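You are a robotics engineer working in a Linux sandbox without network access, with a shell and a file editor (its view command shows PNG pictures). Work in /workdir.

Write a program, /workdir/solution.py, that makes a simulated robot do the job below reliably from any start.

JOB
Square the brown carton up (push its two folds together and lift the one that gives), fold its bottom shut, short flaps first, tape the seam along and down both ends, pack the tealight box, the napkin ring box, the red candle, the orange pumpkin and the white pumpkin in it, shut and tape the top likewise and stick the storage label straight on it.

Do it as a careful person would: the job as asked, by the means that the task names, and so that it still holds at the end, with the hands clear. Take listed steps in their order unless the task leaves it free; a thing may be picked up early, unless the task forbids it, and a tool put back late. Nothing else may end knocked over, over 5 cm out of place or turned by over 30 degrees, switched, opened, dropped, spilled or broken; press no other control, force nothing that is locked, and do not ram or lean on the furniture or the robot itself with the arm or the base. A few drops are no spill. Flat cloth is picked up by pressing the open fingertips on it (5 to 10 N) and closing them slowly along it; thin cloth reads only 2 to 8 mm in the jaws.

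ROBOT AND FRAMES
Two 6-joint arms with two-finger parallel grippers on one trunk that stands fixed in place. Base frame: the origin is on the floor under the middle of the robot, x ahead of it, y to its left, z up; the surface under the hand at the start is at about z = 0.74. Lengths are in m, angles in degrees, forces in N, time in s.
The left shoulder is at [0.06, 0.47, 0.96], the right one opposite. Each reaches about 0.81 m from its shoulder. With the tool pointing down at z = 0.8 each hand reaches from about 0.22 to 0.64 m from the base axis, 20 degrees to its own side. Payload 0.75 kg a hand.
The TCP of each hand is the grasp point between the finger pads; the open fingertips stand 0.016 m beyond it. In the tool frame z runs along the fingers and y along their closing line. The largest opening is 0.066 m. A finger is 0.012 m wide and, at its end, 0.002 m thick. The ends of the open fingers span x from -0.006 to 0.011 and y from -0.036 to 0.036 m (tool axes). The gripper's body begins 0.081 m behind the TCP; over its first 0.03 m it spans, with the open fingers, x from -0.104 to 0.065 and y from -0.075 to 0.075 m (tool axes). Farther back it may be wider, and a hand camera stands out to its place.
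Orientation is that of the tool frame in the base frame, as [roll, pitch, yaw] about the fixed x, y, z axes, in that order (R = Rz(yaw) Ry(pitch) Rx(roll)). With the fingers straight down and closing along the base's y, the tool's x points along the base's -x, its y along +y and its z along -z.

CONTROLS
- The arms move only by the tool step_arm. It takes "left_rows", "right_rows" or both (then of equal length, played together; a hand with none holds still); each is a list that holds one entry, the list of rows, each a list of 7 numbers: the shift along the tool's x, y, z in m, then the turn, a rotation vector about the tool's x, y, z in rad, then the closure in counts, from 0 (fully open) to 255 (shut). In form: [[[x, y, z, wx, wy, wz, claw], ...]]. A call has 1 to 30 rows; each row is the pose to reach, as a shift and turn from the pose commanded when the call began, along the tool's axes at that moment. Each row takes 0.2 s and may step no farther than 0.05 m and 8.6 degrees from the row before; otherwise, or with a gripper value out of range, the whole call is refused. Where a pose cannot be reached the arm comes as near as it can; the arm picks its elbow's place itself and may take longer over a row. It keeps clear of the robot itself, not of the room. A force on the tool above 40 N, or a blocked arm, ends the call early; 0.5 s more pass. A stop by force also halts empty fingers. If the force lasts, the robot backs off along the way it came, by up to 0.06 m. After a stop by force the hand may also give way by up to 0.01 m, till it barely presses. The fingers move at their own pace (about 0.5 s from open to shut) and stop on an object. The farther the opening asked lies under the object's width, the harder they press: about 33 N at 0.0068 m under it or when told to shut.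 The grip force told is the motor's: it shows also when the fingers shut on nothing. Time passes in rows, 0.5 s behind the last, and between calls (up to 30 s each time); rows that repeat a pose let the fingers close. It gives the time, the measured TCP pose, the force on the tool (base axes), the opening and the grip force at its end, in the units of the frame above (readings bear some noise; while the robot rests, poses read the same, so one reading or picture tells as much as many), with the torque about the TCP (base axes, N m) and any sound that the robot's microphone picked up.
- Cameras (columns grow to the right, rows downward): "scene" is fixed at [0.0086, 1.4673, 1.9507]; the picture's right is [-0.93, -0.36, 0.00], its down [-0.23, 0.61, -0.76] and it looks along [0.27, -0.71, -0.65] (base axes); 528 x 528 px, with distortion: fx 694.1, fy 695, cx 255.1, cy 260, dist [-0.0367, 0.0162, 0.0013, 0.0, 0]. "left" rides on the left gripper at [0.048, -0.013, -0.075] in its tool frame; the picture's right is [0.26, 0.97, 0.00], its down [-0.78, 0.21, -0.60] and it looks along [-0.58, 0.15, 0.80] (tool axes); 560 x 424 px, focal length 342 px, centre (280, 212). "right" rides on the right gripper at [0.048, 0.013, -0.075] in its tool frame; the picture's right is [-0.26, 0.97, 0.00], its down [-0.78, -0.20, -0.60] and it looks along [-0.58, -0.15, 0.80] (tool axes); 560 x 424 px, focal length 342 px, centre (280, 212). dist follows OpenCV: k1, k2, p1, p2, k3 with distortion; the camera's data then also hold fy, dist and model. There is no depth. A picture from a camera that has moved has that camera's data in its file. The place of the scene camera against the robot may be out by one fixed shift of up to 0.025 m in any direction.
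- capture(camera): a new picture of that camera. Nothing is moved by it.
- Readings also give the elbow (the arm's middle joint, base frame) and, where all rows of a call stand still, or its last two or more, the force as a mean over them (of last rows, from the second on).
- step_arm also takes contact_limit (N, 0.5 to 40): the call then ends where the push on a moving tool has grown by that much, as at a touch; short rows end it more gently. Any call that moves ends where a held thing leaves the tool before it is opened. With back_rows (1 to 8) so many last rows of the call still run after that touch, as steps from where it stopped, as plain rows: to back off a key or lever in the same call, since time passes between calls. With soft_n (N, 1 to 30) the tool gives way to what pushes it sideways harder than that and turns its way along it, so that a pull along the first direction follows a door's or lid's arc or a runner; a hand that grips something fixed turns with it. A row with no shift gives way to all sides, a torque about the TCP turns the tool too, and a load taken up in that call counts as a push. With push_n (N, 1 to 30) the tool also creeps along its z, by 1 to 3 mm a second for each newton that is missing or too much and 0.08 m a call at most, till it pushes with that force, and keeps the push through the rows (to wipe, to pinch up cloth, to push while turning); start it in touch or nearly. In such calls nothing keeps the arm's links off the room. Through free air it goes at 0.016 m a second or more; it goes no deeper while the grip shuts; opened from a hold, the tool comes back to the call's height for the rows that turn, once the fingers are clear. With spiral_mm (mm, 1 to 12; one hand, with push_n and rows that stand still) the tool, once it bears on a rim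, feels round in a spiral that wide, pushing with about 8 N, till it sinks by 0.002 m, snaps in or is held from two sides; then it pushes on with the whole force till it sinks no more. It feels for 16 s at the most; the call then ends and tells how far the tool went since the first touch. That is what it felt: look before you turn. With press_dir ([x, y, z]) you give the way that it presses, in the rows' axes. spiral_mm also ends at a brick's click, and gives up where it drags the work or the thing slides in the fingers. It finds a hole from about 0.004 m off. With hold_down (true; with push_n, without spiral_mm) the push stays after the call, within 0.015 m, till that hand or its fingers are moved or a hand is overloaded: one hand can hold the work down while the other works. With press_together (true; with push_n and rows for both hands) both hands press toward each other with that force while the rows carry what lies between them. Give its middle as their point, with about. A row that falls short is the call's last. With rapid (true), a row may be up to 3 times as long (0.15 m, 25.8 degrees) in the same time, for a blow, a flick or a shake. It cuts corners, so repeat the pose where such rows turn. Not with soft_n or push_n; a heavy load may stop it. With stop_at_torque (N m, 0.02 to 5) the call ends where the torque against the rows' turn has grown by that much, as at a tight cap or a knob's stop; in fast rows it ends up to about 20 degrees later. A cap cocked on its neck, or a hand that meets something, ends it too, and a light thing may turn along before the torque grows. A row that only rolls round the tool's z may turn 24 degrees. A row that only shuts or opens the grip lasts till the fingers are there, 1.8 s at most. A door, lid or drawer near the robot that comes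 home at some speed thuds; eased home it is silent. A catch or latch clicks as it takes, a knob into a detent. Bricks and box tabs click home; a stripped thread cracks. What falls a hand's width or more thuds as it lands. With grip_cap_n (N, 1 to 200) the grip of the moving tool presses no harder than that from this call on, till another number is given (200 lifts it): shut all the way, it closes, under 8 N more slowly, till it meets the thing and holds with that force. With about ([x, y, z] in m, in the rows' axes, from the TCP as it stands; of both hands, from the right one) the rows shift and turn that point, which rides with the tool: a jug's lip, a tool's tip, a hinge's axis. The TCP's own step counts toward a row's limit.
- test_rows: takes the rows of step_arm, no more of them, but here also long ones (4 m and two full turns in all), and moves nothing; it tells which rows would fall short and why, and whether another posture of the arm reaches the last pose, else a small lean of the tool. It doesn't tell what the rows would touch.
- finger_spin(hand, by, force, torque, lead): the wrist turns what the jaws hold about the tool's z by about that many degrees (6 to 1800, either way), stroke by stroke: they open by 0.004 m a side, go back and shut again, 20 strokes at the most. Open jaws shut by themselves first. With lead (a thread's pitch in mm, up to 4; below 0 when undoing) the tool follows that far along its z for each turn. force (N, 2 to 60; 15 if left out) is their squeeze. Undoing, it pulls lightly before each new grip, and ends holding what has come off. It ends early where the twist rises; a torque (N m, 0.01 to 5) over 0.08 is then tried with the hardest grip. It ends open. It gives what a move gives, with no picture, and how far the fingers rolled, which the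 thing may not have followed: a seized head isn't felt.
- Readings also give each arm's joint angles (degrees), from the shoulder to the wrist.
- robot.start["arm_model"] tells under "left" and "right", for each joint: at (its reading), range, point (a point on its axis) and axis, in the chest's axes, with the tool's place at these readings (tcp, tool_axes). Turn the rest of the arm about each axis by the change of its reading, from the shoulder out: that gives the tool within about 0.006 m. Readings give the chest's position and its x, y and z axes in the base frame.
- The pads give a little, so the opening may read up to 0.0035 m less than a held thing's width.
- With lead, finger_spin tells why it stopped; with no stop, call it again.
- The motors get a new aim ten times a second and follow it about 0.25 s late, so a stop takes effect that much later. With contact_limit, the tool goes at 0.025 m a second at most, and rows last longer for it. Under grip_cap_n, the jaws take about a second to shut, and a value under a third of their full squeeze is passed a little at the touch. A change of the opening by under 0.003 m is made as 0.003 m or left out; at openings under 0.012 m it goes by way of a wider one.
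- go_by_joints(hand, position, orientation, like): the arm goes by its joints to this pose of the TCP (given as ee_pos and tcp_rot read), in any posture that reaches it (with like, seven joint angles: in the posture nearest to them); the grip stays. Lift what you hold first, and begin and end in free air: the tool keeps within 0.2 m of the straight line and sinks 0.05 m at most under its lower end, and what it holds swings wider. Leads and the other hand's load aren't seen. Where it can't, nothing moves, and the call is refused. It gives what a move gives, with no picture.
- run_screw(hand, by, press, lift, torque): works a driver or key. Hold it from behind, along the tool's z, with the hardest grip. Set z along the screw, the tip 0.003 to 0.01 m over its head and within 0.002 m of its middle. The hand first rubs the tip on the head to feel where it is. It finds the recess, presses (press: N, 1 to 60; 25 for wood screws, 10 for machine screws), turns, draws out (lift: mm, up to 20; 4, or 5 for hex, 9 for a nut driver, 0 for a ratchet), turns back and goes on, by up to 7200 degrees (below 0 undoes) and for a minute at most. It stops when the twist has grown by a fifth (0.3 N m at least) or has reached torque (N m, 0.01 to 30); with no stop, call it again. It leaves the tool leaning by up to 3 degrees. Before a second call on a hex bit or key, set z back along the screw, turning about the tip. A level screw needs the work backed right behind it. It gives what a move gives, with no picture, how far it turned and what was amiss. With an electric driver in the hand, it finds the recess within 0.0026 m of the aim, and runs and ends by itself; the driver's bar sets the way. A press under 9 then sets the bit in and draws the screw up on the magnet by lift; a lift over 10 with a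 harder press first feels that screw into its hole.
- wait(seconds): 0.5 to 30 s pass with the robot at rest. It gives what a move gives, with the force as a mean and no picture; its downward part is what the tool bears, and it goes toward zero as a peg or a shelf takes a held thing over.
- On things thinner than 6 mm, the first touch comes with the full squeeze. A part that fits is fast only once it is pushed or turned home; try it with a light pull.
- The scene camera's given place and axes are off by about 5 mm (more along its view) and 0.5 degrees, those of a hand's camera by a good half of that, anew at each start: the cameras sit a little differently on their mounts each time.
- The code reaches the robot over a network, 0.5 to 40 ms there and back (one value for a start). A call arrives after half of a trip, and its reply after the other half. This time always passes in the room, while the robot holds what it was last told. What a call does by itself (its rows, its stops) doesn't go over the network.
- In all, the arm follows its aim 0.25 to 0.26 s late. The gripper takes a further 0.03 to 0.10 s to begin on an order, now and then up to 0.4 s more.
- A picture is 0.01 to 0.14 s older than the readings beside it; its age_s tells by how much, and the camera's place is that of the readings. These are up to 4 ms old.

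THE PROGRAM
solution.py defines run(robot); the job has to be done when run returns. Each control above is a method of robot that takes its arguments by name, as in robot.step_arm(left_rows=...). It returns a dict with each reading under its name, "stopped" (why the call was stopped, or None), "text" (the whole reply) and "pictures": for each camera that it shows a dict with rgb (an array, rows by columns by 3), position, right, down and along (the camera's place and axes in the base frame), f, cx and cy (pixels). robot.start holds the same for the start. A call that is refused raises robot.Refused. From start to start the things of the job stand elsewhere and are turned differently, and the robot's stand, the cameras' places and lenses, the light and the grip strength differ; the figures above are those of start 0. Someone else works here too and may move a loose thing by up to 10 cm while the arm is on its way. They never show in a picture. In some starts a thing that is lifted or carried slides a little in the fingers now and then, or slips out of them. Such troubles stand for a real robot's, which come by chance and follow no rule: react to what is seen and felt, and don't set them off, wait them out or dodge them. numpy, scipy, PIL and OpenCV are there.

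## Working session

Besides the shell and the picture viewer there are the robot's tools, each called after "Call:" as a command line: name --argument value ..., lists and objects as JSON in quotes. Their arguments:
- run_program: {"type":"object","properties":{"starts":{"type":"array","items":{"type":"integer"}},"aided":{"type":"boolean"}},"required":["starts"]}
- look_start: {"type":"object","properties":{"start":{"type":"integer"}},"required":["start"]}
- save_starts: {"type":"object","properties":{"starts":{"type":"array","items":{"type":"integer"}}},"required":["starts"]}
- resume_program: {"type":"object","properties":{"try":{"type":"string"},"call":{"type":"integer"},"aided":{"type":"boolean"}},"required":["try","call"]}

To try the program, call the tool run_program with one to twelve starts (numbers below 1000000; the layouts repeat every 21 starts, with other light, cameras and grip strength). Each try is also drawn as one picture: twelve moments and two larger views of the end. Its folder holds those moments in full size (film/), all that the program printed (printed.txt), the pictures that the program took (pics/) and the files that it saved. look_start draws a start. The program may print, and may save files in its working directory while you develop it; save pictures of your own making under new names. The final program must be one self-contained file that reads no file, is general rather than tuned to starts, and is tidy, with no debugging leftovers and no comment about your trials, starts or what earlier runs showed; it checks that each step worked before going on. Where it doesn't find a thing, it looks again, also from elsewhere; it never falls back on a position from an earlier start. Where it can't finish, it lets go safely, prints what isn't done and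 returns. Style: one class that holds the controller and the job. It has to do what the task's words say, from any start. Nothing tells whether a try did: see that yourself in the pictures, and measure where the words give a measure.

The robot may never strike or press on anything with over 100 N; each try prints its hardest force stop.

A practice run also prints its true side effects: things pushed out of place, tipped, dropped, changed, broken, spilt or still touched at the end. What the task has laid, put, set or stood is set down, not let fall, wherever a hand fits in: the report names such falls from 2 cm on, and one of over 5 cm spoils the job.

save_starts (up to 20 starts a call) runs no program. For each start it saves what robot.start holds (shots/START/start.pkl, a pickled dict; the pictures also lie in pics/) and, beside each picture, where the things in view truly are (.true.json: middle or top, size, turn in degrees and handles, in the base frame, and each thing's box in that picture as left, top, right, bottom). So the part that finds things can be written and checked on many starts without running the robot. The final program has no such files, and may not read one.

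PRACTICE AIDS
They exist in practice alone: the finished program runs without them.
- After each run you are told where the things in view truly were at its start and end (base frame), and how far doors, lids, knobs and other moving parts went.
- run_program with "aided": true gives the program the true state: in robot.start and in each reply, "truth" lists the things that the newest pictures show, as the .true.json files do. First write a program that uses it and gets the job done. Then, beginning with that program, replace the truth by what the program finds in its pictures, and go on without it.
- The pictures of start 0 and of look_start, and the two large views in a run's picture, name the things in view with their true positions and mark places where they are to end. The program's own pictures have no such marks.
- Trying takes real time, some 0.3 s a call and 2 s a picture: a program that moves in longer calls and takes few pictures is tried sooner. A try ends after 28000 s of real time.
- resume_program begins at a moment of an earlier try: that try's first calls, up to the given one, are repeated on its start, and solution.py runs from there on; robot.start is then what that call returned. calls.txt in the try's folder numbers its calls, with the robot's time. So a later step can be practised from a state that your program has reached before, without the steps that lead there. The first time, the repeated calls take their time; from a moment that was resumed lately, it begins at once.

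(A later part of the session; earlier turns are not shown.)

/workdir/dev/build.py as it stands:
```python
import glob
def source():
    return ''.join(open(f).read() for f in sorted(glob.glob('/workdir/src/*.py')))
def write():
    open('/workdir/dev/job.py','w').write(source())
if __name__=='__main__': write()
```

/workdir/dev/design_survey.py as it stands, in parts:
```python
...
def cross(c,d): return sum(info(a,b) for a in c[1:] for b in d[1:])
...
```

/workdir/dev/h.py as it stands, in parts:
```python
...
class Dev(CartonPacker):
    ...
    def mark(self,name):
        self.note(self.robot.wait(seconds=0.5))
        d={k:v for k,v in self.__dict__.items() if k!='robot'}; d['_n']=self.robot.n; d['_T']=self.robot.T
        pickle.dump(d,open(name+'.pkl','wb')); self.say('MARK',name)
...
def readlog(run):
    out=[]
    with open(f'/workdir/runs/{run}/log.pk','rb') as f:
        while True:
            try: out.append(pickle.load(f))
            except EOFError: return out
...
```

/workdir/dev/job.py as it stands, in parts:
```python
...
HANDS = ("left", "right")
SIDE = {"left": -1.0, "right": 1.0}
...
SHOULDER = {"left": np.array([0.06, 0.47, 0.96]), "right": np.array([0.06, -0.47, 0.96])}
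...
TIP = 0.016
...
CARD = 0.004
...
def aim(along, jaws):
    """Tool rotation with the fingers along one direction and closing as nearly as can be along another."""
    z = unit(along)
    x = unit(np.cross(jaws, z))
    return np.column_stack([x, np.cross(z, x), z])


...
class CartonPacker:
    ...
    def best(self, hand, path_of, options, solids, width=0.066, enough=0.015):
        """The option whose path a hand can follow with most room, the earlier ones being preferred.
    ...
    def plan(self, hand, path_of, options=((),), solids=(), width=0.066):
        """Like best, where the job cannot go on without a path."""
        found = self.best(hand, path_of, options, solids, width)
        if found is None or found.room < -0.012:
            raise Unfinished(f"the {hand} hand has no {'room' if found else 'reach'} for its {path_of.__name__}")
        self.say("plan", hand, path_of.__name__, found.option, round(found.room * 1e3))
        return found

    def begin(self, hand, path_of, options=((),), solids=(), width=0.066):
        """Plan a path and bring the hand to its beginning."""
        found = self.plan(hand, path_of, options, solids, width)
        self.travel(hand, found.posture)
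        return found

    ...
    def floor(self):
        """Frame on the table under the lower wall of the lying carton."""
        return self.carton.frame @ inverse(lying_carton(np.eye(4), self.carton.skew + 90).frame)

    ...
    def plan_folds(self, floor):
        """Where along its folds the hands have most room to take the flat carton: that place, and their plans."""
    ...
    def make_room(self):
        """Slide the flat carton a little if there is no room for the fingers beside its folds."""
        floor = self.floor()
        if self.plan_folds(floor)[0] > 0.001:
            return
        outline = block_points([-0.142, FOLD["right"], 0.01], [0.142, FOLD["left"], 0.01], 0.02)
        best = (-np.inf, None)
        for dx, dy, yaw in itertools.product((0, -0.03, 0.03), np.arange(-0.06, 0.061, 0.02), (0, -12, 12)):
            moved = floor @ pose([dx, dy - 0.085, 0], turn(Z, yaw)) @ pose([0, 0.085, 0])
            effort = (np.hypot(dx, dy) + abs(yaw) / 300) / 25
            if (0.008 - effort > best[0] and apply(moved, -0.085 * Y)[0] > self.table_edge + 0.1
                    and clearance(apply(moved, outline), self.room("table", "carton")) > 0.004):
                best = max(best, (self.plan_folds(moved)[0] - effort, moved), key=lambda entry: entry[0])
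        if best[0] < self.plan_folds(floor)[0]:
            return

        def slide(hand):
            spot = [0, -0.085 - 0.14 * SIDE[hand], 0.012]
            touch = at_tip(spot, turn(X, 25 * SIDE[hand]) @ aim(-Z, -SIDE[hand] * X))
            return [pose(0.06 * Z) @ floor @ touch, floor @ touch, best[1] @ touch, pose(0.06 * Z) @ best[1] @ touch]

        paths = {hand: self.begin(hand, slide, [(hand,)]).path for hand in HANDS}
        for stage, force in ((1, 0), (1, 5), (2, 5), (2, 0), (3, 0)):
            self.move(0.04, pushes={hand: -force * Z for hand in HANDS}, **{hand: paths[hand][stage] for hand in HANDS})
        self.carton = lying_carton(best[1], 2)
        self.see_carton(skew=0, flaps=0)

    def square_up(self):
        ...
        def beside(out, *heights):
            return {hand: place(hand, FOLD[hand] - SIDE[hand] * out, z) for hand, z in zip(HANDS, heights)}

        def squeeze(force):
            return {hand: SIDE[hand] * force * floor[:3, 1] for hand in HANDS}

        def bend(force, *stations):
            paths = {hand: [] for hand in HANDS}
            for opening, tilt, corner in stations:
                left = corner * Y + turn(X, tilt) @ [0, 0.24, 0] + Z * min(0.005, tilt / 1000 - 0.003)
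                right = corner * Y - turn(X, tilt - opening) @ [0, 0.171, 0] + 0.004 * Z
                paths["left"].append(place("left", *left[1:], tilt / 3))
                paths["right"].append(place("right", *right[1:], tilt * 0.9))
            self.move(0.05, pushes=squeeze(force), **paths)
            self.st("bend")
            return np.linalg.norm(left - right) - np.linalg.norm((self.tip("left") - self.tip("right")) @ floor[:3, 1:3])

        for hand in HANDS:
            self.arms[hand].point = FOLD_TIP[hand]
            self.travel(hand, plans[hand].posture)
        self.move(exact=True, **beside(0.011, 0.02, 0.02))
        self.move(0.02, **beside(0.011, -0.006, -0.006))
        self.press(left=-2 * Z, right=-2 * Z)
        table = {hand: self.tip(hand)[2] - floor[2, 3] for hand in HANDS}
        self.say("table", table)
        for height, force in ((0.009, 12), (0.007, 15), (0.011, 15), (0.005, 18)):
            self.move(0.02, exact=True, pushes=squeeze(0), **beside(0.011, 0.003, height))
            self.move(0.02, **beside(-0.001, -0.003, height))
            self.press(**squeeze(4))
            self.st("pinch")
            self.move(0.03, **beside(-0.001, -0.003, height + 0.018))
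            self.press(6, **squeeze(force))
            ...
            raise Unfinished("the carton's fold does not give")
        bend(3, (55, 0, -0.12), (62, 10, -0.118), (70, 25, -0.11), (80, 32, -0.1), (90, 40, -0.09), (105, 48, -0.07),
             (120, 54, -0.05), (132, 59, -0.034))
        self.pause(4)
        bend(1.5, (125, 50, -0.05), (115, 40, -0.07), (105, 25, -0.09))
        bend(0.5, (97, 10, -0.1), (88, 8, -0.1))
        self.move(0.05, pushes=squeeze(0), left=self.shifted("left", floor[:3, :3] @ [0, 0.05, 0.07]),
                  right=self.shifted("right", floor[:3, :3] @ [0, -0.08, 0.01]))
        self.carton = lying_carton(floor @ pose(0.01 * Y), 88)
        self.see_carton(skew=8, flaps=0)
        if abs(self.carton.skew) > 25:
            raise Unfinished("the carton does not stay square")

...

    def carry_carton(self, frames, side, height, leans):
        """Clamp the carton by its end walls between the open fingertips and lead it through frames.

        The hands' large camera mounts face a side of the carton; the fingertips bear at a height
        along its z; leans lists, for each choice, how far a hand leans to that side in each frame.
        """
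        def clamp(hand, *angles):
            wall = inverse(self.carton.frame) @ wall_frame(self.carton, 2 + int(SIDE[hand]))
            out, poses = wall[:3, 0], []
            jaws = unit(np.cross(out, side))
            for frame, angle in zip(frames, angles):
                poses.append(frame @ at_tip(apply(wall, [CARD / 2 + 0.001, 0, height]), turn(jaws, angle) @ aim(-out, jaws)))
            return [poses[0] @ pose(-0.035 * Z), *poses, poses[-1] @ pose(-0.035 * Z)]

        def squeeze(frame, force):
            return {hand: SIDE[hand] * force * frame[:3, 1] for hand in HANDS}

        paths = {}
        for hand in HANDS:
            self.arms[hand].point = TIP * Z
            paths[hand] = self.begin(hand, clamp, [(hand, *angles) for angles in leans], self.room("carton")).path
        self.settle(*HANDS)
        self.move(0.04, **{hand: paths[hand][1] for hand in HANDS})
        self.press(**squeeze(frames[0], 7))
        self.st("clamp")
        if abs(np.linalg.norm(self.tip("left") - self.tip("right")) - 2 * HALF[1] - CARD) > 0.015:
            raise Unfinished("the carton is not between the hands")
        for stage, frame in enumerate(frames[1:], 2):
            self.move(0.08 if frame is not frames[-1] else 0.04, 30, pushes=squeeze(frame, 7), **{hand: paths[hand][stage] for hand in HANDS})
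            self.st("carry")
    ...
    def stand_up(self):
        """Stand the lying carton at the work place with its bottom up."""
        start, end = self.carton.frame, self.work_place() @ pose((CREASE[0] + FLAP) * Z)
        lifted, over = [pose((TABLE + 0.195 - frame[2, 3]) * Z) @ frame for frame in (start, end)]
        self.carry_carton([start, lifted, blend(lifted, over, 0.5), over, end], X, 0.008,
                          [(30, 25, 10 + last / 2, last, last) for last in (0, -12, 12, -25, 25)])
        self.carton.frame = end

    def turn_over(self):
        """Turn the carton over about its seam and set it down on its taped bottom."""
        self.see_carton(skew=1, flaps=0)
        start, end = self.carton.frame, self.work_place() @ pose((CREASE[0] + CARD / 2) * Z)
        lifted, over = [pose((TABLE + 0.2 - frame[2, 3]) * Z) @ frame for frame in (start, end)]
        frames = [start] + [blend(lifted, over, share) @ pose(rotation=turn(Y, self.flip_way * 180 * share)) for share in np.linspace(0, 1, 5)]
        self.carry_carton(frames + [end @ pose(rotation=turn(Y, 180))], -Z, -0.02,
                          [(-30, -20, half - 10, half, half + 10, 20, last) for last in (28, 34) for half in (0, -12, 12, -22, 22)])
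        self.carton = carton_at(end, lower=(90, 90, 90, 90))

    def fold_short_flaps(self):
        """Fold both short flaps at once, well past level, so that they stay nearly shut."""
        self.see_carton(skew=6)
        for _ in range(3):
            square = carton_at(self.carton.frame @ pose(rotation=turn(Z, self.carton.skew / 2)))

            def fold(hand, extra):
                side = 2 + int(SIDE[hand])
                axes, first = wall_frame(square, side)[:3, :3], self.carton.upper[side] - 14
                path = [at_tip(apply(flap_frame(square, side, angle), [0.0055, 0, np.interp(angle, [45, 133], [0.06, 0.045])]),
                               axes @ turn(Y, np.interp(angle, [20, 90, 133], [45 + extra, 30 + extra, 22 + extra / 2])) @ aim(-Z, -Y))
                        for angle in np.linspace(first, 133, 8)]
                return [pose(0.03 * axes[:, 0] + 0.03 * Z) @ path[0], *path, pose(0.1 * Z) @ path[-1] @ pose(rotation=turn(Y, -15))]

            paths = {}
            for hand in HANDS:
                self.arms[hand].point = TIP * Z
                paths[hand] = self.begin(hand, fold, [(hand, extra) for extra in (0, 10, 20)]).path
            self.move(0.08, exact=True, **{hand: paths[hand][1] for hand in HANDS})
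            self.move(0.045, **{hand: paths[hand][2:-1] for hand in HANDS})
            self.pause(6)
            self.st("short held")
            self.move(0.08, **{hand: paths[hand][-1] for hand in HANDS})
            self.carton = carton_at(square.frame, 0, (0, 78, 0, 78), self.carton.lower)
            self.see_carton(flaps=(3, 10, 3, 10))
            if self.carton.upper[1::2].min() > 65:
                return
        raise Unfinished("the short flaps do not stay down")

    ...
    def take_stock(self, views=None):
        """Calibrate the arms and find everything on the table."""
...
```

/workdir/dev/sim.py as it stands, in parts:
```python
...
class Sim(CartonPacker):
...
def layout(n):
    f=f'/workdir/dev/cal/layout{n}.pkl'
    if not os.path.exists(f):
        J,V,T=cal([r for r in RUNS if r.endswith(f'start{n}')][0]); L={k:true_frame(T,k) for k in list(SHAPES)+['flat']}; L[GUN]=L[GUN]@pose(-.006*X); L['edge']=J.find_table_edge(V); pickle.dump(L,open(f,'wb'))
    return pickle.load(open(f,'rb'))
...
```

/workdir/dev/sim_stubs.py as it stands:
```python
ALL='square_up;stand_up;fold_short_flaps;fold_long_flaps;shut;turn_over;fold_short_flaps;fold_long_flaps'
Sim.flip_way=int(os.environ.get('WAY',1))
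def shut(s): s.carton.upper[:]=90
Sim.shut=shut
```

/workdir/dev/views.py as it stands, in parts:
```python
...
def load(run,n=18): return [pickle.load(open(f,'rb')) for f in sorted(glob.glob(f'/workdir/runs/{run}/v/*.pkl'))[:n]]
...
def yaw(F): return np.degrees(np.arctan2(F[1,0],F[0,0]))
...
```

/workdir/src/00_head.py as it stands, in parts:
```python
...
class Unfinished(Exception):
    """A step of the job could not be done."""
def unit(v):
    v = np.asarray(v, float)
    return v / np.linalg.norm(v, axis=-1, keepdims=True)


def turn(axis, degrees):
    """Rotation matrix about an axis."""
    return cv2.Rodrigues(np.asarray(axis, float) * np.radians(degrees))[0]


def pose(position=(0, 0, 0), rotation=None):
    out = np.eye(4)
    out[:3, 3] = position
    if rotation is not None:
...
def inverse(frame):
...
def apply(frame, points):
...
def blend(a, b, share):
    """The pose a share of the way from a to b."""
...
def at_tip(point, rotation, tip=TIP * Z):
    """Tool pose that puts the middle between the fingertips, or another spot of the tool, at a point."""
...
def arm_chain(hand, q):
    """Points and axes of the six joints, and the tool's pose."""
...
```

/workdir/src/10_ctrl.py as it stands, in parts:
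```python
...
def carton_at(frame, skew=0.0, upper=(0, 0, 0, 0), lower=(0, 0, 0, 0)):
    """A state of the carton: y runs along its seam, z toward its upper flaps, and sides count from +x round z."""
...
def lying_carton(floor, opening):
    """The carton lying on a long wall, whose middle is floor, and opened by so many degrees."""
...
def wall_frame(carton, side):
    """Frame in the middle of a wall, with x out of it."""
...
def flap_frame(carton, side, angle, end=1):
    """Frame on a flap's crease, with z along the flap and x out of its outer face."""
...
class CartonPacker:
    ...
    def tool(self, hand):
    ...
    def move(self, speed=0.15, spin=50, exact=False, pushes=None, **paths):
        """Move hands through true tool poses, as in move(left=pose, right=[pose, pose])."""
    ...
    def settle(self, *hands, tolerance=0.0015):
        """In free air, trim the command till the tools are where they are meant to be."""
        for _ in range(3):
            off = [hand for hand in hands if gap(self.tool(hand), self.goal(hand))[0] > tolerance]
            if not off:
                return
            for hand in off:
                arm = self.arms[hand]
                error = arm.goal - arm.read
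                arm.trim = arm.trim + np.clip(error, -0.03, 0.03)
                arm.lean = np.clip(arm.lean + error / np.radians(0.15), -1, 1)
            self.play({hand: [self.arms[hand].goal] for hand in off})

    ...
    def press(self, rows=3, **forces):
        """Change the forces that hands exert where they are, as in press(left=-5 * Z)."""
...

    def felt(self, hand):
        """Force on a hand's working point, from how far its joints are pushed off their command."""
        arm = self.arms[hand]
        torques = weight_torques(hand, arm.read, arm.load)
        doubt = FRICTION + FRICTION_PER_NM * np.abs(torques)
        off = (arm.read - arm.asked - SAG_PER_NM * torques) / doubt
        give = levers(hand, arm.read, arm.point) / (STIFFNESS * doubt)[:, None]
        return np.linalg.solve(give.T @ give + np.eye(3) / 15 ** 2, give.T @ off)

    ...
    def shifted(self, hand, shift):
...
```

View /workdir/start0/pics/000_scene.png

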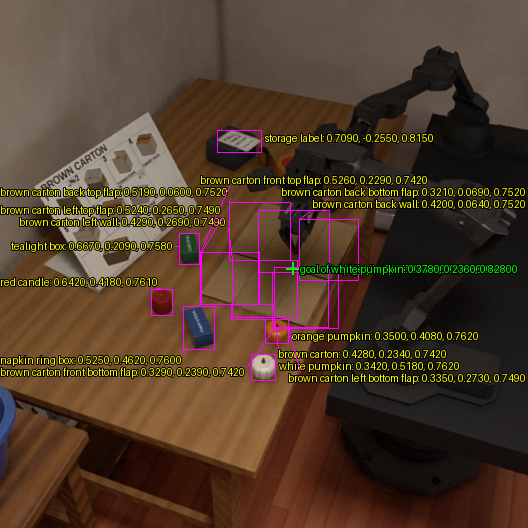

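```bash
cd /workdir && cat dev/views.py dev/mont.py && cat > solution.py <<'EOF'
import sys; sys.path.insert(0,'/workdir/dev')
from h import *
def run(robot):
    J=Dev(robot)
    J.take_stock(); J.mark('stock')
    for name in ('square_up','stand_up','fold_short_flaps','fold_long_flaps'):
        getattr(J,name)(); J.mark(name)
EOF
python3 dev/build.py
```

```text
import sys,glob; sys.path.insert(0,'/workdir/dev')
import build; build.write()
from h import *
class Nob:
    Refused=Exception
    def __init__(s): s.start=pickle.load(open('/workdir/shots/5/start.pkl','rb'))
class Off(CartonPacker):
    def __init__(s): super().__init__(Nob())
    def say(s,*a): print(*a)
def load(run,n=18): return [pickle.load(open(f,'rb')) for f in sorted(glob.glob(f'/workdir/runs/{run}/v/*.pkl'))[:n]]
def truth(V):
    T={}
    for v in V: T.update(v.truth)
    return T
RUNS=['005_start5']+['038_start%d'%n for n in (0,2,4,7,8,9,13,16,18,20)]
def show(p): return (255*(np.clip(np.exp(p)-6,0,255)/255)**.7).astype(np.uint8)[...,::-1]
def cal(run):
    J=Off(); J.arms,V=pickle.load(open(f'/workdir/dev/cal/{run[4:]}.pkl','rb'))
    for v in V: v.tints=None
    J.balance_colours(V); return J,V,truth(V)

def yaw(F): return np.degrees(np.arctan2(F[1,0],F[0,0]))
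def true_frame(T,k):
    if k==GUN: g=T['red tape gun']; return pose(g['handles'][0],turn(Z,g['yaw']))
    if k==LABEL: g=T['storage label']; return pose(g['centre'],turn(Z,g['yaw']+90))
    if k=='flat': g=T['brown carton']; return pose([*g['centre'][:2],TABLE],turn(Z,g['yaw']+90))
    return pose([*T[k]['centre'][:2],TABLE+REST_HEIGHT[k]],turn(Z,T[k]['yaw']))
PAL=dict(wood=(90,120,150),other=(40,40,40),green=(0,200,0),blue=(255,80,0),red=(0,0,255),orange=(0,170,255),white=(255,255,255))
def crop(J,v,k,F,n=220):
    P=[project(v,apply(F,p))[0] for _,p in SHAPES[k]]; A=np.vstack(P); c=(A.max(0)+A.min(0))/2; s=n/(1.35*np.ptp(A,axis=0).max())
    M=np.array([[s,0,n/2-s*c[0]],[0,s,n/2-s*c[1]]]); out=[]
    for im in (show(np.log(v.rgb+6.)),(sum(J.tint(v,c)[...,None]*p for c,p in PAL.items())*v.clear[...,None]).astype(np.uint8)):
        im=cv2.warpAffine(np.ascontiguousarray(im),M,(n,n),flags=cv2.INTER_CUBIC)
        for p in P: cv2.polylines(im,[cv2.convexHull(((p@M[:,:2].T+M[:,2])*16).astype(np.int32))],True,(255,255,0),1,cv2.LINE_AA,4)
        out.append(im)
    return np.vstack(out)
#!/usr/bin/env python3
"""mont.py [-c cols] [-s scale] [-g gamma] files... -> /tmp/a.png"""
import sys, argparse
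from PIL import Image, ImageDraw
ap=argparse.ArgumentParser(); ap.add_argument('-c',type=int,default=3); ap.add_argument('-s',type=float,default=1); ap.add_argument('-g',type=float,default=0.7); ap.add_argument('-o',default='/tmp/a.png'); ap.add_argument('-b',default=None); ap.add_argument('f',nargs='+')
a=ap.parse_args()
ims=[Image.open(f).convert('RGB') for f in a.f]
if a.b: ims=[i.crop(tuple(map(int,a.b.split(',')))) for i in ims]
ims=[i.resize((int(i.width*a.s),int(i.height*a.s)),Image.LANCZOS).point(lambda v:min(255,int(255*(v/255)**a.g))) for i in ims]
w=max(i.width for i in ims); h=max(i.height for i in ims); c=min(a.c,len(ims))
W=Image.new('RGB',(w*c,h*((len(ims)+c-1)//c)))
d=ImageDraw.Draw(W)
for k,i in enumerate(ims):
    W.paste(i,((k%c)*w,(k//c)*h)); p=a.f[k].split('/'); d.text(((k%c)*w+3,(k//c)*h+2),(p[-3][4:]+' ' if len(p)>2 else '')+p[-1][:-4],fill=(0,255,255))
W.save(a.o)
```

Call:
run_program --starts '[13]' --aided true

```text
start 13: the program crashed; ended at 80 s after 52 calls; force stops 1, the hardest at 42 N; side effects: none; picture: runs/039_start13/film.png
truly, at the start (base frame, m): brown carton middle [0.391, 0.14, 0.742], turned -94.0 degrees; tealight box middle [0.391, 0.502, 0.758], turned -53.0 degrees; brown carton inside top [0.342, 0.143, 0.828], turned -94.0 degrees; napkin ring box middle [0.628, 0.128, 0.76], turned 115.0 degrees; red candle middle [0.603, 0.229, 0.761], turned -4.0 degrees; orange pumpkin middle [0.509, 0.358, 0.762], turned 2.0 degrees; white pumpkin middle [0.293, 0.501, 0.762], turned -118.0 degrees; storage label middle [0.649, -0.373, 0.815], turned -125.0 degrees; brown carton back wall middle [0.379, -0.03, 0.752], turned to 178.0 degrees (shut 90.0, open 0.0); brown carton back bottom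 flap middle [0.281, -0.023, 0.752], turned to 0.0 degrees (shut 90.0, open 0.0); brown carton back top flap middle [0.478, -0.037, 0.752], turned to 0.0 degrees (shut 90.0, open 0.0); brown carton front bottom flap middle [0.293, 0.147, 0.742], turned to 0.0 degrees (shut 90.0, open 0.0); brown carton left wall middle [0.394, 0.175, 0.749], turned to 2.0 degrees (shut 90.0, open 0.0); brown carton left bottom flap middle [0.299, 0.181, 0.749], turned to 0.0 degrees (shut 90.0, open 0.0); brown carton front top flap middle [0.49, 0.133, 0.742], turned to 0.0 degrees (shut 90.0, open 0.0); brown carton left top flap middle [0.488, 0.168, 0.749], turned to 0.0 degrees (shut 90.0, open 0.0)
truly, at the end (base frame, m): tealight box middle [0.391, 0.502, 0.758], turned -53.0 degrees; brown carton inside top [0.342, 0.143, 0.828], turned -94.0 degrees; napkin ring box middle [0.628, 0.128, 0.76], turned 115.0 degrees; red candle middle [0.603, 0.229, 0.761], turned -4.0 degrees; orange pumpkin middle [0.509, 0.358, 0.762], turned 2.0 degrees; white pumpkin middle [0.293, 0.501, 0.762], turned -118.0 degrees; storage label middle [0.649, -0.373, 0.815], turned -125.0 degrees; brown carton back wall middle [0.379, -0.03, 0.752], turned to 178.0 degrees (shut 90.0, open 0.0); brown carton left wall middle [0.394, 0.175, 0.749], turned to 2.0 degrees (shut 90.0, open 0.0); brown carton left top flap middle [0.488, 0.168, 0.749], turned to 0.0 degrees (shut 90.0, open 0.0); brown carton left bottom flap middle [0.299, 0.181, 0.749], turned to 0.0 degrees (shut 90.0, open 0.0); brown carton back top flap middle [0.478, -0.037, 0.752], turned to 0.0 degrees (shut 90.0, open 0.0); brown carton back bottom flap middle [0.281, -0.023, 0.752], turned to 0.0 degrees (shut 90.0, open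 0.0); brown carton front top flap middle [0.49, 0.133, 0.742], turned to 0.0 degrees (shut 90.0, open 0.0); brown carton front bottom flap middle [0.293, 0.147, 0.742], turned to 0.0 degrees (shut 90.0, open 0.0); red tape gun middle [0.398, -0.345, 0.769], turned 27.0 degrees
truly, parts that move: brown carton back wall turns from 90 (shut) to 0 (open) degrees: 178 at the start, 178 to 178 on the way, 178 at the end; brown carton back bottom flap turns from 90 (shut) to 0 (open) degrees: 0 at the start, 0 to 0 on the way, 0 at the end; brown carton back top flap turns from 90 (shut) to 0 (open) degrees: 0 at the start, 0 to 0 on the way, 0 at the end; brown carton front bottom flap turns from 90 (shut) to 0 (open) degrees: 0 at the start, 0 to 0 on the way, 0 at the end; brown carton left wall turns from 90 (shut) to 0 (open) degrees: 2 at the start, 2 to 2 on the way, 2 at the end; brown carton left bottom flap turns from 90 (shut) to 0 (open) degrees: 0 at the start, 0 to 0 on the way, 0 at the end; brown carton front top flap turns from 90 (shut) to 0 (open) degrees: 0 at the start, 0 to 0 on the way, 0 at the end; brown carton left top flap turns from 90 (shut) to 0 (open) degrees: 0 at the start, 0 to 0 on the way, 0 at the end
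[38 35s] calibration 1602 1239 0.2297
[39 64s] MARK stock
[45 70s] carton q0.51 err [-3.  1. -2.] y-0.5 skew -87.4 [0. 0. 0. 0.]
[45 70s]  lw=2.0 C(391 140 742 y-94 t0)
[52] !! step_arm stopped in row 7 (left hand): the force on the tool passed its limit at 42 N (the readings are from after the stop); the commanded pose is now the measured one []
Traceback (most recent call last):
  File "solution.py", line 7, in run
    getattr(J,name)(); J.mark(name)
    ~~~~~~~~~~~~~~~^^
  File "/workdir/dev/job.py", line 1097, in square_up
    self.move(0.02, **beside(0.011, -0.006, -0.006))
    ~~~~~~~~~^^^^^^^^^^^^^^^^^^^^^^^^^^^^^^^^^^^^^^^
  File "/workdir/dev/job.py", line 504, in move
    self.play(self.track(paths, speed, spin), pushes)
    ~~~~~~~~~^^^^^^^^^^^^^^^^^^^^^^^^^^^^^^^^^^^^^^^^
  File "/workdir/dev/job.py", line 478, in play
    raise Unfinished(f"a move was stopped: {reply['stopped']}")
job.Unfinished: a move was stopped: stopped in row 7 (left hand): the force on the tool passed its limit at 42 N (the readings are from after the stop); the commanded pose is now the measured one
```

```bash
cd /workdir && python3 - <<'EOF'
import sys; sys.path.insert(0,'dev')
from h import *
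L=readlog('039_start13')
for e in L[-8:]:
    for h in HANDS:
        n,t,sent,read,goal,push,F,M,w=e[h]
        print(n,t,h[0],np.degrees(read).round(1),np.degrees(read-goal).round(2),arm_chain(h,read)[2][:3,3],F,M)
d=pickle.load(open('runs/039_start13/stock.pkl','rb'))
for h in HANDS: print(np.degrees(d['arms'][h].offsets), d['arms'][h].base[:3,3])
EOF
tail -5 runs/039_start13/calls.txt | cut -c1-300
```

```text
44 69.7 l [ 32.7   5.7  97.6   7.   74.  -67.5] [ 0.04  0.47 -0.65 -0.04  0.29  0.  ] [0.3761 0.239  0.9854] [-3.4  3.2 -1.5] [ 0.08  0.13 -0.04]
44 69.7 r [27.5 21.4 98.9 66.7 77.7 10.2] [ 0.47 -0.3   0.42  0.25 -0.12 -0.3 ] [ 0.3514 -0.1164  0.9781] [-2.8 -2.1  1.2] [-0.1  -0.09 -0.02]
46 72.7 l [ 15.3  15.9 115.7  37.6  48.1 -97.5] [ 0.09 -0.03  0.1  -0.14 -0.01 -0.1 ] [0.4072 0.2807 0.8565] [ 1.4 -0.3  1.3] [ 0.04  0.11 -0.14]
46 72.7 r [27.5 21.4 98.9 66.7 77.7 10.2] [ 0.47 -0.3   0.42  0.25 -0.12 -0.3 ] [ 0.3514 -0.1164  0.9781] [-3.6 -1.8  1.3] [-0.1  -0.11 -0.07]
47 74.8 l [ 15.2  15.9 115.8  37.9  47.9 -97.8] [-0.03  0.05  0.17  0.22 -0.19 -0.45] [0.4078 0.2809 0.856 ] [ 0.6 -0.7  2.6] [ 0.01  0.14 -0.09]
47 74.8 r [ 42.7  20.6 103.6  16.4  43.3  35.7] [-0.04  0.17 -0.17  0.4   0.28 -0.2 ] [ 0.3689 -0.1324  0.861 ] [ 5.6  5.5 -2.4] [-0.02  0.09  0.02]
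48 75.9 l [  15.3   27.3  117.9   46.5   37.4 -109.4] [ 0.01 -0.17  0.6   0.07 -0.06 -0.29] [0.4068 0.2841 0.775 ] [0.3 0.9 2. ] [-0.01  0.11 -0.08]
48 75.9 r [ 42.6  30.3 106.4  21.5  31.3  28.8] [-0.09  0.2   0.05  0.01 -0.16 -0.18] [ 0.369  -0.1337  0.7799] [ 1.1 -0.4  1.6] [-0.12  0.08  0.04]
49 76.8 l [  15.1   27.7  116.8   46.6   37.4 -109.1] [-0.12  0.18 -0.54  0.19 -0.11  0.01] [0.4145 0.2828 0.7766] [-4.5  0.8  1.1] [ 0.1  -0.14  0.05]
49 76.8 r [ 42.7  30.4 106.4  21.5  31.8  29.1] [-0.06  0.26  0.03 -0.06  0.33  0.15] [ 0.3673 -0.1344  0.7792] [ 1.8  2.3 -2.3] [-0.09  0.04  0.04]
50 77.6 l [  15.3   27.7  117.3   45.9   37.8 -108.3] [ 0.05  0.25  0.02 -0.52  0.3   0.82] [0.4079 0.2837 0.7739] [ 2.3 -1.  -2. ] [ 0.05 -0.12  0.08]
50 77.6 r [ 42.7  30.  106.4  21.8  31.4  28.5] [-0.03 -0.12 -0.    0.25 -0.01 -0.48] [ 0.369  -0.1323  0.7827] [ 1.   1.1 -3.9] [-0.02  0.02 -0.01]
51 78.3 l [  15.3   27.1  117.5   46.8   37.3 -109.7] [ 0.01 -0.41  0.23  0.34 -0.22 -0.6 ] [0.4109 0.2829 0.778 ] [ 4.1 -1.7 -3.6] [-0.03  0.11 -0.1 ]
51 78.3 r [ 42.7  30.  106.4  22.   31.4  28.3] [-0.06 -0.14  0.06  0.46 -0.09 -0.69] [ 0.369  -0.1323  0.7827] [ 1.7  1.4 -3.9] [-0.01  0.    0.  ]
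52 80.4 l [  14.7   29.6  117.    49.2   36.6 -112.2] [-0.55 -2.09  0.08 -0.84  1.95  1.48] [0.4125 0.2842 0.7642] [-1.6  0.5  3.9] [ 0.04 -0.21  0.09]
52 80.4 r [ 42.8  32.5 106.4  23.4  28.8  26.9] [ 0.06 -1.31  0.07 -0.71  0.69  0.84] [ 0.3694 -0.1316  0.7651] [-2.1 -2.8  7.6] [-0.32  0.   -0.05]
[ 1.601   0.4068 -0.3305 -5.2428 -0.2871 -2.329 ] [-0.0019  0.0001 -0.0003]
[-0.4361 -0.0407 -0.1421  1.6704  1.0015 -0.5764] [ 0.0019 -0.0002 -0.0002]
48 75.9 s step_arm
49 76.8 s step_arm
50 77.6 s step_arm
51 78.3 s step_arm
52 80.4 s step_arm
```

View /workdir/runs/039_start13/film.png

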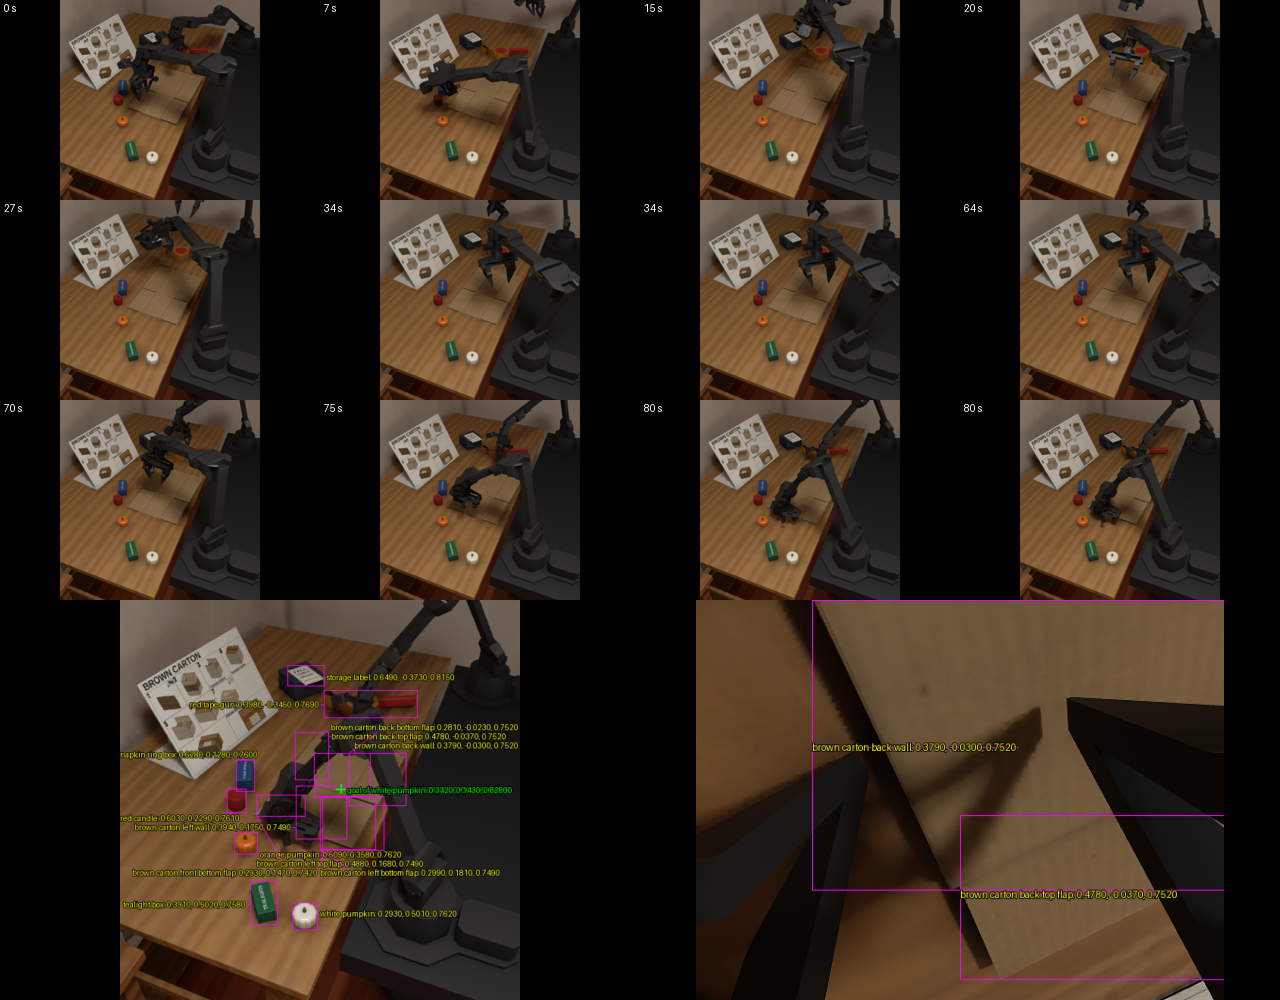

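```bash
cd /workdir
python3 - <<'EOF'
import re
def sub(f,a,b):
    s=open(f).read(); assert s.count(a)==1,(f,a,s.count(a)); open(f,'w').write(s.replace(a,b))
open('dev/ed.py','w').write('''def sub(f,a,b):
    f='/workdir/'+(f if '/' in f else 'src/'+[n for n in __import__('os').listdir('/workdir/src') if n.startswith(f)][0])
    s=open(f).read(); assert s.count(a)==1,(f,a,s.count(a)); open(f,'w').write(s.replace(a,b))
def between(f,a,b,new):
    """replace from the start of a up to (not including) b; b None = end"""
    f='/workdir/'+(f if '/' in f else 'src/'+[n for n in __import__('os').listdir('/workdir/src') if n.startswith(f)][0])
    s=open(f).read(); assert s.count(a)==1,(f,a,s.count(a)); i=s.index(a); j=s.index(b,i+1) if b else len(s); open(f,'w').write(s[:i]+new+s[j:])
''')
import sys; sys.path.insert(0,'dev')
from ed import *
sub('10','''                arm.trim = arm.trim + np.clip(error, -0.03, 0.03)
''','''                arm.trim = arm.trim + np.clip(error, -0.03, 0.03) * np.where(error * arm.lean > 0, 0.9, 0.3)
''')
sub('10','''    def felt(self, hand):''','''    def feel(self, way, most, *hands):
        """Move hands along a way in small steps, till each is held back by what it touches."""
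        for _ in range(int(most / 0.003)):
            self.move(**{hand: self.shifted(hand, 0.003 * way) for hand in hands})
            hands = [hand for hand in hands if (self.goal(hand) - self.tool(hand))[:3, 3] @ way < 0.0035]
            if not hands:
                return
        raise Unfinished(f"the {hands[0]} hand touches nothing")

    def felt(self, hand):''')
sub('40','''        self.move(exact=True, **beside(0.011, 0.02, 0.02))
        self.move(0.02, **beside(0.011, -0.006, -0.006))
        self.press(left=-2 * Z, right=-2 * Z)
''','''        self.move(0.08, exact=True, **beside(0.011, 0.017, 0.015))
        self.feel(-Z, 0.035, *HANDS)
''')
sub('40','''            for opening, tilt, corner in stations:
''','''            for opening, tilt, corner in stations:
                corner -= np.interp(opening + tilt, [42, 90], [0, np.clip(floor[1, 3] - 0.02, 0, 0.11)])
''')
sub('40','''self.carton = lying_carton(floor @ pose(0.01 * Y), 88)''','''self.carton = lying_carton(floor @ pose((0.01 - np.clip(floor[1, 3] - 0.02, 0, 0.11)) * Y), 88)''')
EOF
python3 dev/build.py; OMP_NUM_THREADS=1 python3 dev/sim.py -v 5 2 0 | cut -c1-170; cat runs/014_start5/solution.py 2>/dev/null | head -60; ls runs/014_start5
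```

```text
## square_up
plan left slide ('left',) 50
plan right slide ('right',) 50
Traceback (most recent call last):
  File "<string>", line 1, in <module>
  File "/workdir/dev/job.py", line 1107, in square_up
    self.feel(-Z, 0.035, *HANDS)
    ~~~~~~~~~^^^^^^^^^^^^^^^^^^^
  File "/workdir/dev/job.py", line 548, in feel
    raise Unfinished(f"the {hands[0]} hand touches nothing")
job.Unfinished: the left hand touches nothing
5 FAIL square_up: the left hand touches nothing t=33 calls=27 cpu=2 {}
## square_up
Traceback (most recent call last):
  File "/workdir/dev/job.py", line 1065, in make_room
    paths = {hand: self.begin(hand, slide, [(hand,)]).path for hand in HANDS}
                   ~~~~~~~~~~^^^^^^^^^^^^^^^^^^^^^^^^
  File "/workdir/dev/job.py", line 666, in begin
    found = self.plan(hand, path_of, options, solids, width)
  File "/workdir/dev/job.py", line 660, in plan
    raise Unfinished(f"the {hand} hand has no {'room' if found else 'reach'} for its {path_of.__name__}")
job.Unfinished: the left hand has no reach for its slide
2 FAIL square_up: the left hand has no reach for its slide t=5 calls=4 cpu=2 {}
## square_up
Traceback (most recent call last):
  File "<string>", line 1, in <module>
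  File "/workdir/dev/job.py", line 1107, in square_up
    self.feel(-Z, 0.035, *HANDS)
    ~~~~~~~~~^^^^^^^^^^^^^^^^^^^
  File "/workdir/dev/job.py", line 548, in feel
    raise Unfinished(f"the {hands[0]} hand touches nothing")
job.Unfinished: the left hand touches nothing
0 FAIL square_up: the left hand touches nothing t=18 calls=18 cpu=1 {}
import sys; sys.path.insert(0,'/workdir/dev')
from h import *
def run(robot):
    J=Dev(robot,'012_start5/60'); F=J.flat
    PL=J.arms['left'].point=np.array([-0.005,0,TIP])
    def lf(p,t):
        R=turn(X,-t)@aim(-Z,X); return F@pose(np.array(p)-R@PL,R)
    P=J.arms['right'].point
    def rt(p,t):
        R=turn(X,t)@aim(-Z,Y); return F@pose(np.array(p)-R@P,R)
    def to(th,ph,ya,f):
        A=np.array([0,ya,0.005]); D=A+turn(X,ph)@Y*0.238; B=A-turn(X,ph-th)@Y*0.171
        J.move(left=lf(D,24+ph/3),right=rt(B,18+ph*0.9),speed=0.05,pushes=dict(left=-f*Y,right=f*Y)); J.st(th)
    for a in ((62,10,-0.118,3),(70,25,-0.11,3),(80,32,-0.1,3),(90,40,-0.09,3),(105,48,-0.07,3),(120,54,-0.05,3),(135,60,-0.03,3)): to(*a)
    J.look('right'); J.look('left'); J.snap()
    J.mark('135')
    for a in ((125,50,-0.05,2),(115,40,-0.07,2),(105,25,-0.09,1.5),(95,10,-0.1,1),(85,10,-0.1,0.5)): to(*a)
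    J.move(right=J.shifted('right',[0,-0.08,0.0]),left=J.shifted('left',[0,0.06,0.05]),speed=0.05); J.st('off')
    J.note(J.robot.wait(seconds=5)); J.st()
    J.look('right'); J.snap()
135.pkl
calls.txt
film
film.png
log.pk
pics
printed.txt
solution.py
v
```

```bash
cd /workdir && cat >> dev/sim_stubs.py <<'EOF'
def feel(s,way,most,*hands): s.move(**{h:s.shifted(h,way*most*.4) for h in hands})
Sim.feel=feel
EOF
cat > /tmp/t.py <<'EOF'
import sys; sys.path.insert(0,'/workdir/dev')
from sim import *
for n in (5,0,2,4,7,8,9,13,16,18,20):
    J=Sim(layout(n)); f=J.floor(); r,p=J.plan_folds(f)
    print(n,f[:2,3],round(yaw(f)),'edge %.2f'%J.table_edge,round(r*1e3),p and {h:(p[h].option[1],round(p[h].room*1e3)) for h in HANDS})
EOF
python3 /tmp/t.py;  OMP_NUM_THREADS=1 python3 dev/sim.py -v 5 0 | cut -c1-170 | grep -v '^  '; python3 dev/layouts.py >/dev/null
```

```text
5 [ 0.45  -0.015] 0 edge 0.27 -5 {'left': (0.0, -5), 'right': (0, 15)}
0 [0.428 0.234] -3 edge 0.28 7 {'left': (0.008, 13), 'right': (0.02, 50)}
2 [ 0.5   -0.015] 0 edge 0.32 -14 {'left': (0.016, -12), 'right': (0.04, 15)}
4 [0.326 0.064] 4 edge 0.22 8 {'left': (0.0, 30), 'right': (0, 23)}
7 [ 0.5   -0.038] 8 edge 0.27 -1 {'left': (0.016, 1), 'right': (0.04, 31)}
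8 [ 0.499 -0.054] -2 edge 0.22 -11 {'left': (0.016, 10), 'right': (0.04, -9)}
9 [0.483 0.013] -17 edge 0.27 8 {'left': (0.0, 10), 'right': (0, 33)}
13 [0.391 0.14 ] -4 edge 0.22 8 {'left': (0.0, 32), 'right': (0, 48)}
16 [0.334 0.22 ] 0 edge 0.21 8 {'left': (0.0, 12), 'right': (0, 35)}
18 [ 0.398 -0.046] -14 edge 0.22 8 {'left': (0.0, 20), 'right': (0, 50)}
20 [0.45  0.135] 0 edge 0.26 6 {'left': (-0.016, 10), 'right': (-0.04, 18)}
## square_up
plan left slide ('left',) 50
plan right slide ('right',) 50
table {'left': np.float64(0.0030000000000003357), 'right': np.float64(0.001000000000000112)}
## stand_up
work place 0.39 -0.03 40 0.011
plan left clamp ('left', 30, 25, 22.5, 25, 25) 42
plan right clamp ('right', 30, 25, 4.0, -12, -12) 41
## fold_short_flaps
plan left fold ('left', 0) 50
Traceback (most recent call last):
job.Unfinished: the right hand has no reach for its fold
5 FAIL fold_short_flaps: the right hand has no reach for its fold t=95 calls=46 cpu=4 {'wp': '0.39,-0.03,40'}
## square_up
table {'left': np.float64(0.0029999999999998916), 'right': np.float64(0.0009999999999997788)}
## stand_up
work place 0.4 -0.02 35 0.008
plan left clamp ('left', 30, 25, 16.0, 12, 12) 40
plan right clamp ('right', 30, 25, 10.0, 0, 0) 18
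## fold_short_flaps
plan left fold ('left', 0) 50
plan right fold ('right', 0) 50
## fold_long_flaps
plan right wedge (0,) 50
plan left press ('left', 0, 0, 1.0) 50
plan right press ('right', 2, 0, -1.0) 50
## shut
## turn_over
work place 0.4 -0.02 35 0.008
Traceback (most recent call last):
job.Unfinished: the left hand has no reach for its clamp
0 FAIL turn_over: the left hand has no reach for its clamp t=152 calls=71 cpu=4 {'wp': '0.40,-0.02,35'}
```

View /tmp/a.png

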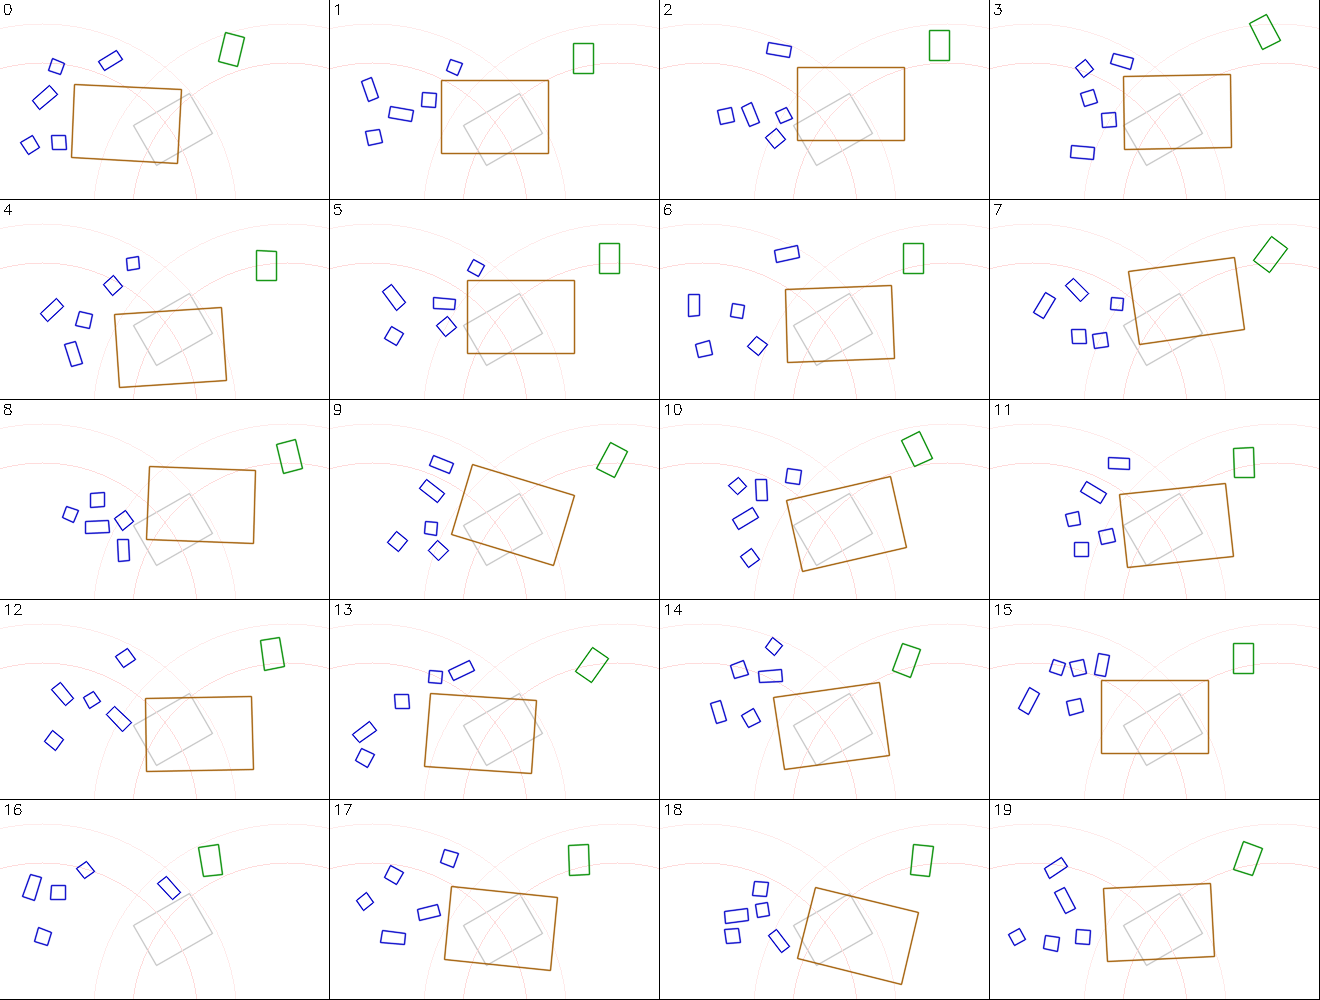

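```bash
cd /workdir && python3 - <<'EOF'
import sys; sys.path.insert(0,'dev')
from ed import *
between('40','        def slide(hand):','        for stage, force in ((1, 0)','''        def slide(hand, lean):
            spot = np.array([0, -0.085 - 0.14 * SIDE[hand], 0.012])
            jaws = unit(np.cross(apply(inverse(floor), SHOULDER[hand]) - spot, Z))
            touch = at_tip(spot, turn(jaws, -lean) @ aim(-Z, jaws))
            return [pose(0.06 * Z) @ floor @ touch, floor @ touch, best[1] @ touch, pose(0.06 * Z) @ best[1] @ touch]

        paths = {hand: self.begin(hand, slide, [(hand, lean) for lean in (25, 40, 55)], self.room("table", "carton")).path
                 for hand in HANDS}
''')
between('40','            def fold(hand, extra):','            self.move(0.08, exact=True, **{hand: paths[hand][1]','''            def fold(hand, aside, extra):
                side = 2 + int(SIDE[hand])
                axes, path = wall_frame(square, side)[:3, :3], []
                for angle in np.linspace(self.carton.upper[side] - 14, 133, 8):
                    flap = flap_frame(square, side, angle)
                    lean = turn(Y, np.interp(angle, [20, 90, 133], [45 + extra, 30 + extra, 22 + extra / 2]))
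                    path.append(at_tip(apply(flap, [0.0055, 0, np.interp(angle, [45, 133], [0.06, 0.045])]),
                                       turn(flap[:3, 0], np.interp(angle, [20, 90], [aside, 0])) @ axes @ lean @ aim(-Z, -Y)))
                return [pose(0.02 * axes[:, 0] + 0.01 * Z) @ path[0], *path, pose(0.1 * Z) @ path[-1] @ pose(rotation=turn(Y, -15))]

            paths = {}
            for hand in HANDS:
                self.arms[hand].point = TIP * Z
                paths[hand] = self.begin(hand, fold, list(itertools.product([hand], (0, 12, -12, 24, -24), (0, 10, 20)))).path
''')
between('40','    def carry_carton(','        def squeeze(frame, force):','''    def carry_carton(self, routes, side, height, leans):
        """Clamp the carton by its end walls between the open fingertips and lead it along one of the routes.

        The hands' large camera mounts face a side of the carton; the fingertips bear at a height
        along its z; leans lists, for each choice, how far a hand leans to that side in each frame.
        """
        def clamp(hand, route, *angles):
            wall = inverse(self.carton.frame) @ wall_frame(self.carton, 2 + int(SIDE[hand]))
            out, poses = wall[:3, 0], []
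            jaws = unit(np.cross(out, side))
            for frame, angle in zip(routes[route], angles):
                poses.append(frame @ at_tip(apply(wall, [CARD / 2 + 0.001, 0, height]), turn(jaws, angle) @ aim(-out, jaws)))
            return [poses[0] @ pose(-0.03 * Z), *poses, poses[-1] @ pose(-0.03 * Z)]

''')
between('40','''        paths = {}
        for hand in HANDS:
            self.arms[hand].point = TIP * Z
            paths[hand] = self.begin(hand, clamp''','        self.settle(*HANDS)','''        def choices(hand, route):
            return hand, clamp, [(hand, route, *angles) for angles in leans], self.room("carton")

        def room(route):
            plans = [self.best(*choices(hand, route)) for hand in HANDS]
            return min(0.01, *[plan.room if plan else -1 for plan in plans])

        route = max(range(len(routes)), key=room)
        frames, paths = routes[route], {}
        for hand in HANDS:
            self.arms[hand].point = TIP * Z
            paths[hand] = self.begin(*choices(hand, route)).path
''')
sub('40','self.carry_carton([start, lifted, blend(lifted, over, 0.5), over, end], X','self.carry_carton([[start, lifted, blend(lifted, over, 0.5), over, end]], X')
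between('40','        frames = [start] + [blend(lifted','        self.carton = carton_at(end, lower','''        routes = [[start, *[blend(lifted, over, share) @ pose(rotation=turn(Y, way * share)) for share in np.linspace(0, 1, 5)],
                   end @ pose(rotation=turn(Y, 180))] for way in (180, -180)]
        self.carry_carton(routes, -Z, -0.02, [(-30, -20, half - 10, half, half + 10, 20, last)
                                              for last in (28, 34) for half in (0, -12, 12, -22, 22)])
''')
sub('dev/sim_stubs.py',"Sim.flip_way=int(os.environ.get('WAY',1))\n","")
EOF
python3 dev/build.py; OMP_NUM_THREADS=1 python3 dev/sim.py | cut -c1-200
```

```text
5 ok t=279 calls=128 cpu=8 {'wp': '0.39,-0.03,40'}
0 FAIL turn_over: the left hand has no reach for its clamp t=153 calls=71 cpu=4 {'wp': '0.40,-0.02,35'}
2 FAIL stand_up: the right hand has no reach for its clamp t=65 calls=33 cpu=3 {'wp': '0.43,-0.02,50'}
4 ok t=268 calls=119 cpu=7 {'wp': '0.38,-0.03,30'}
7 FAIL turn_over: the left hand has no reach for its clamp t=166 calls=80 cpu=6 {'wp': '0.39,-0.02,35'}
8 ok t=284 calls=130 cpu=8 {'slide': -1, 'wp': '0.36,-0.05,25'}
9 FAIL turn_over: the left hand has no reach for its clamp t=152 calls=71 cpu=4 {'wp': '0.39,-0.02,35'}
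13 ok t=266 calls=120 cpu=6 {'wp': '0.38,-0.03,30'}
16 FAIL turn_over: the left hand has no room for its clamp t=155 calls=71 cpu=6 {'wp': '0.34,0.04,40'}
18 FAIL turn_over: the left hand has no reach for its clamp t=148 calls=70 cpu=4 {'wp': '0.37,-0.04,30'}
20 ok t=268 calls=121 cpu=6 {'wp': '0.38,-0.03,30'}
```

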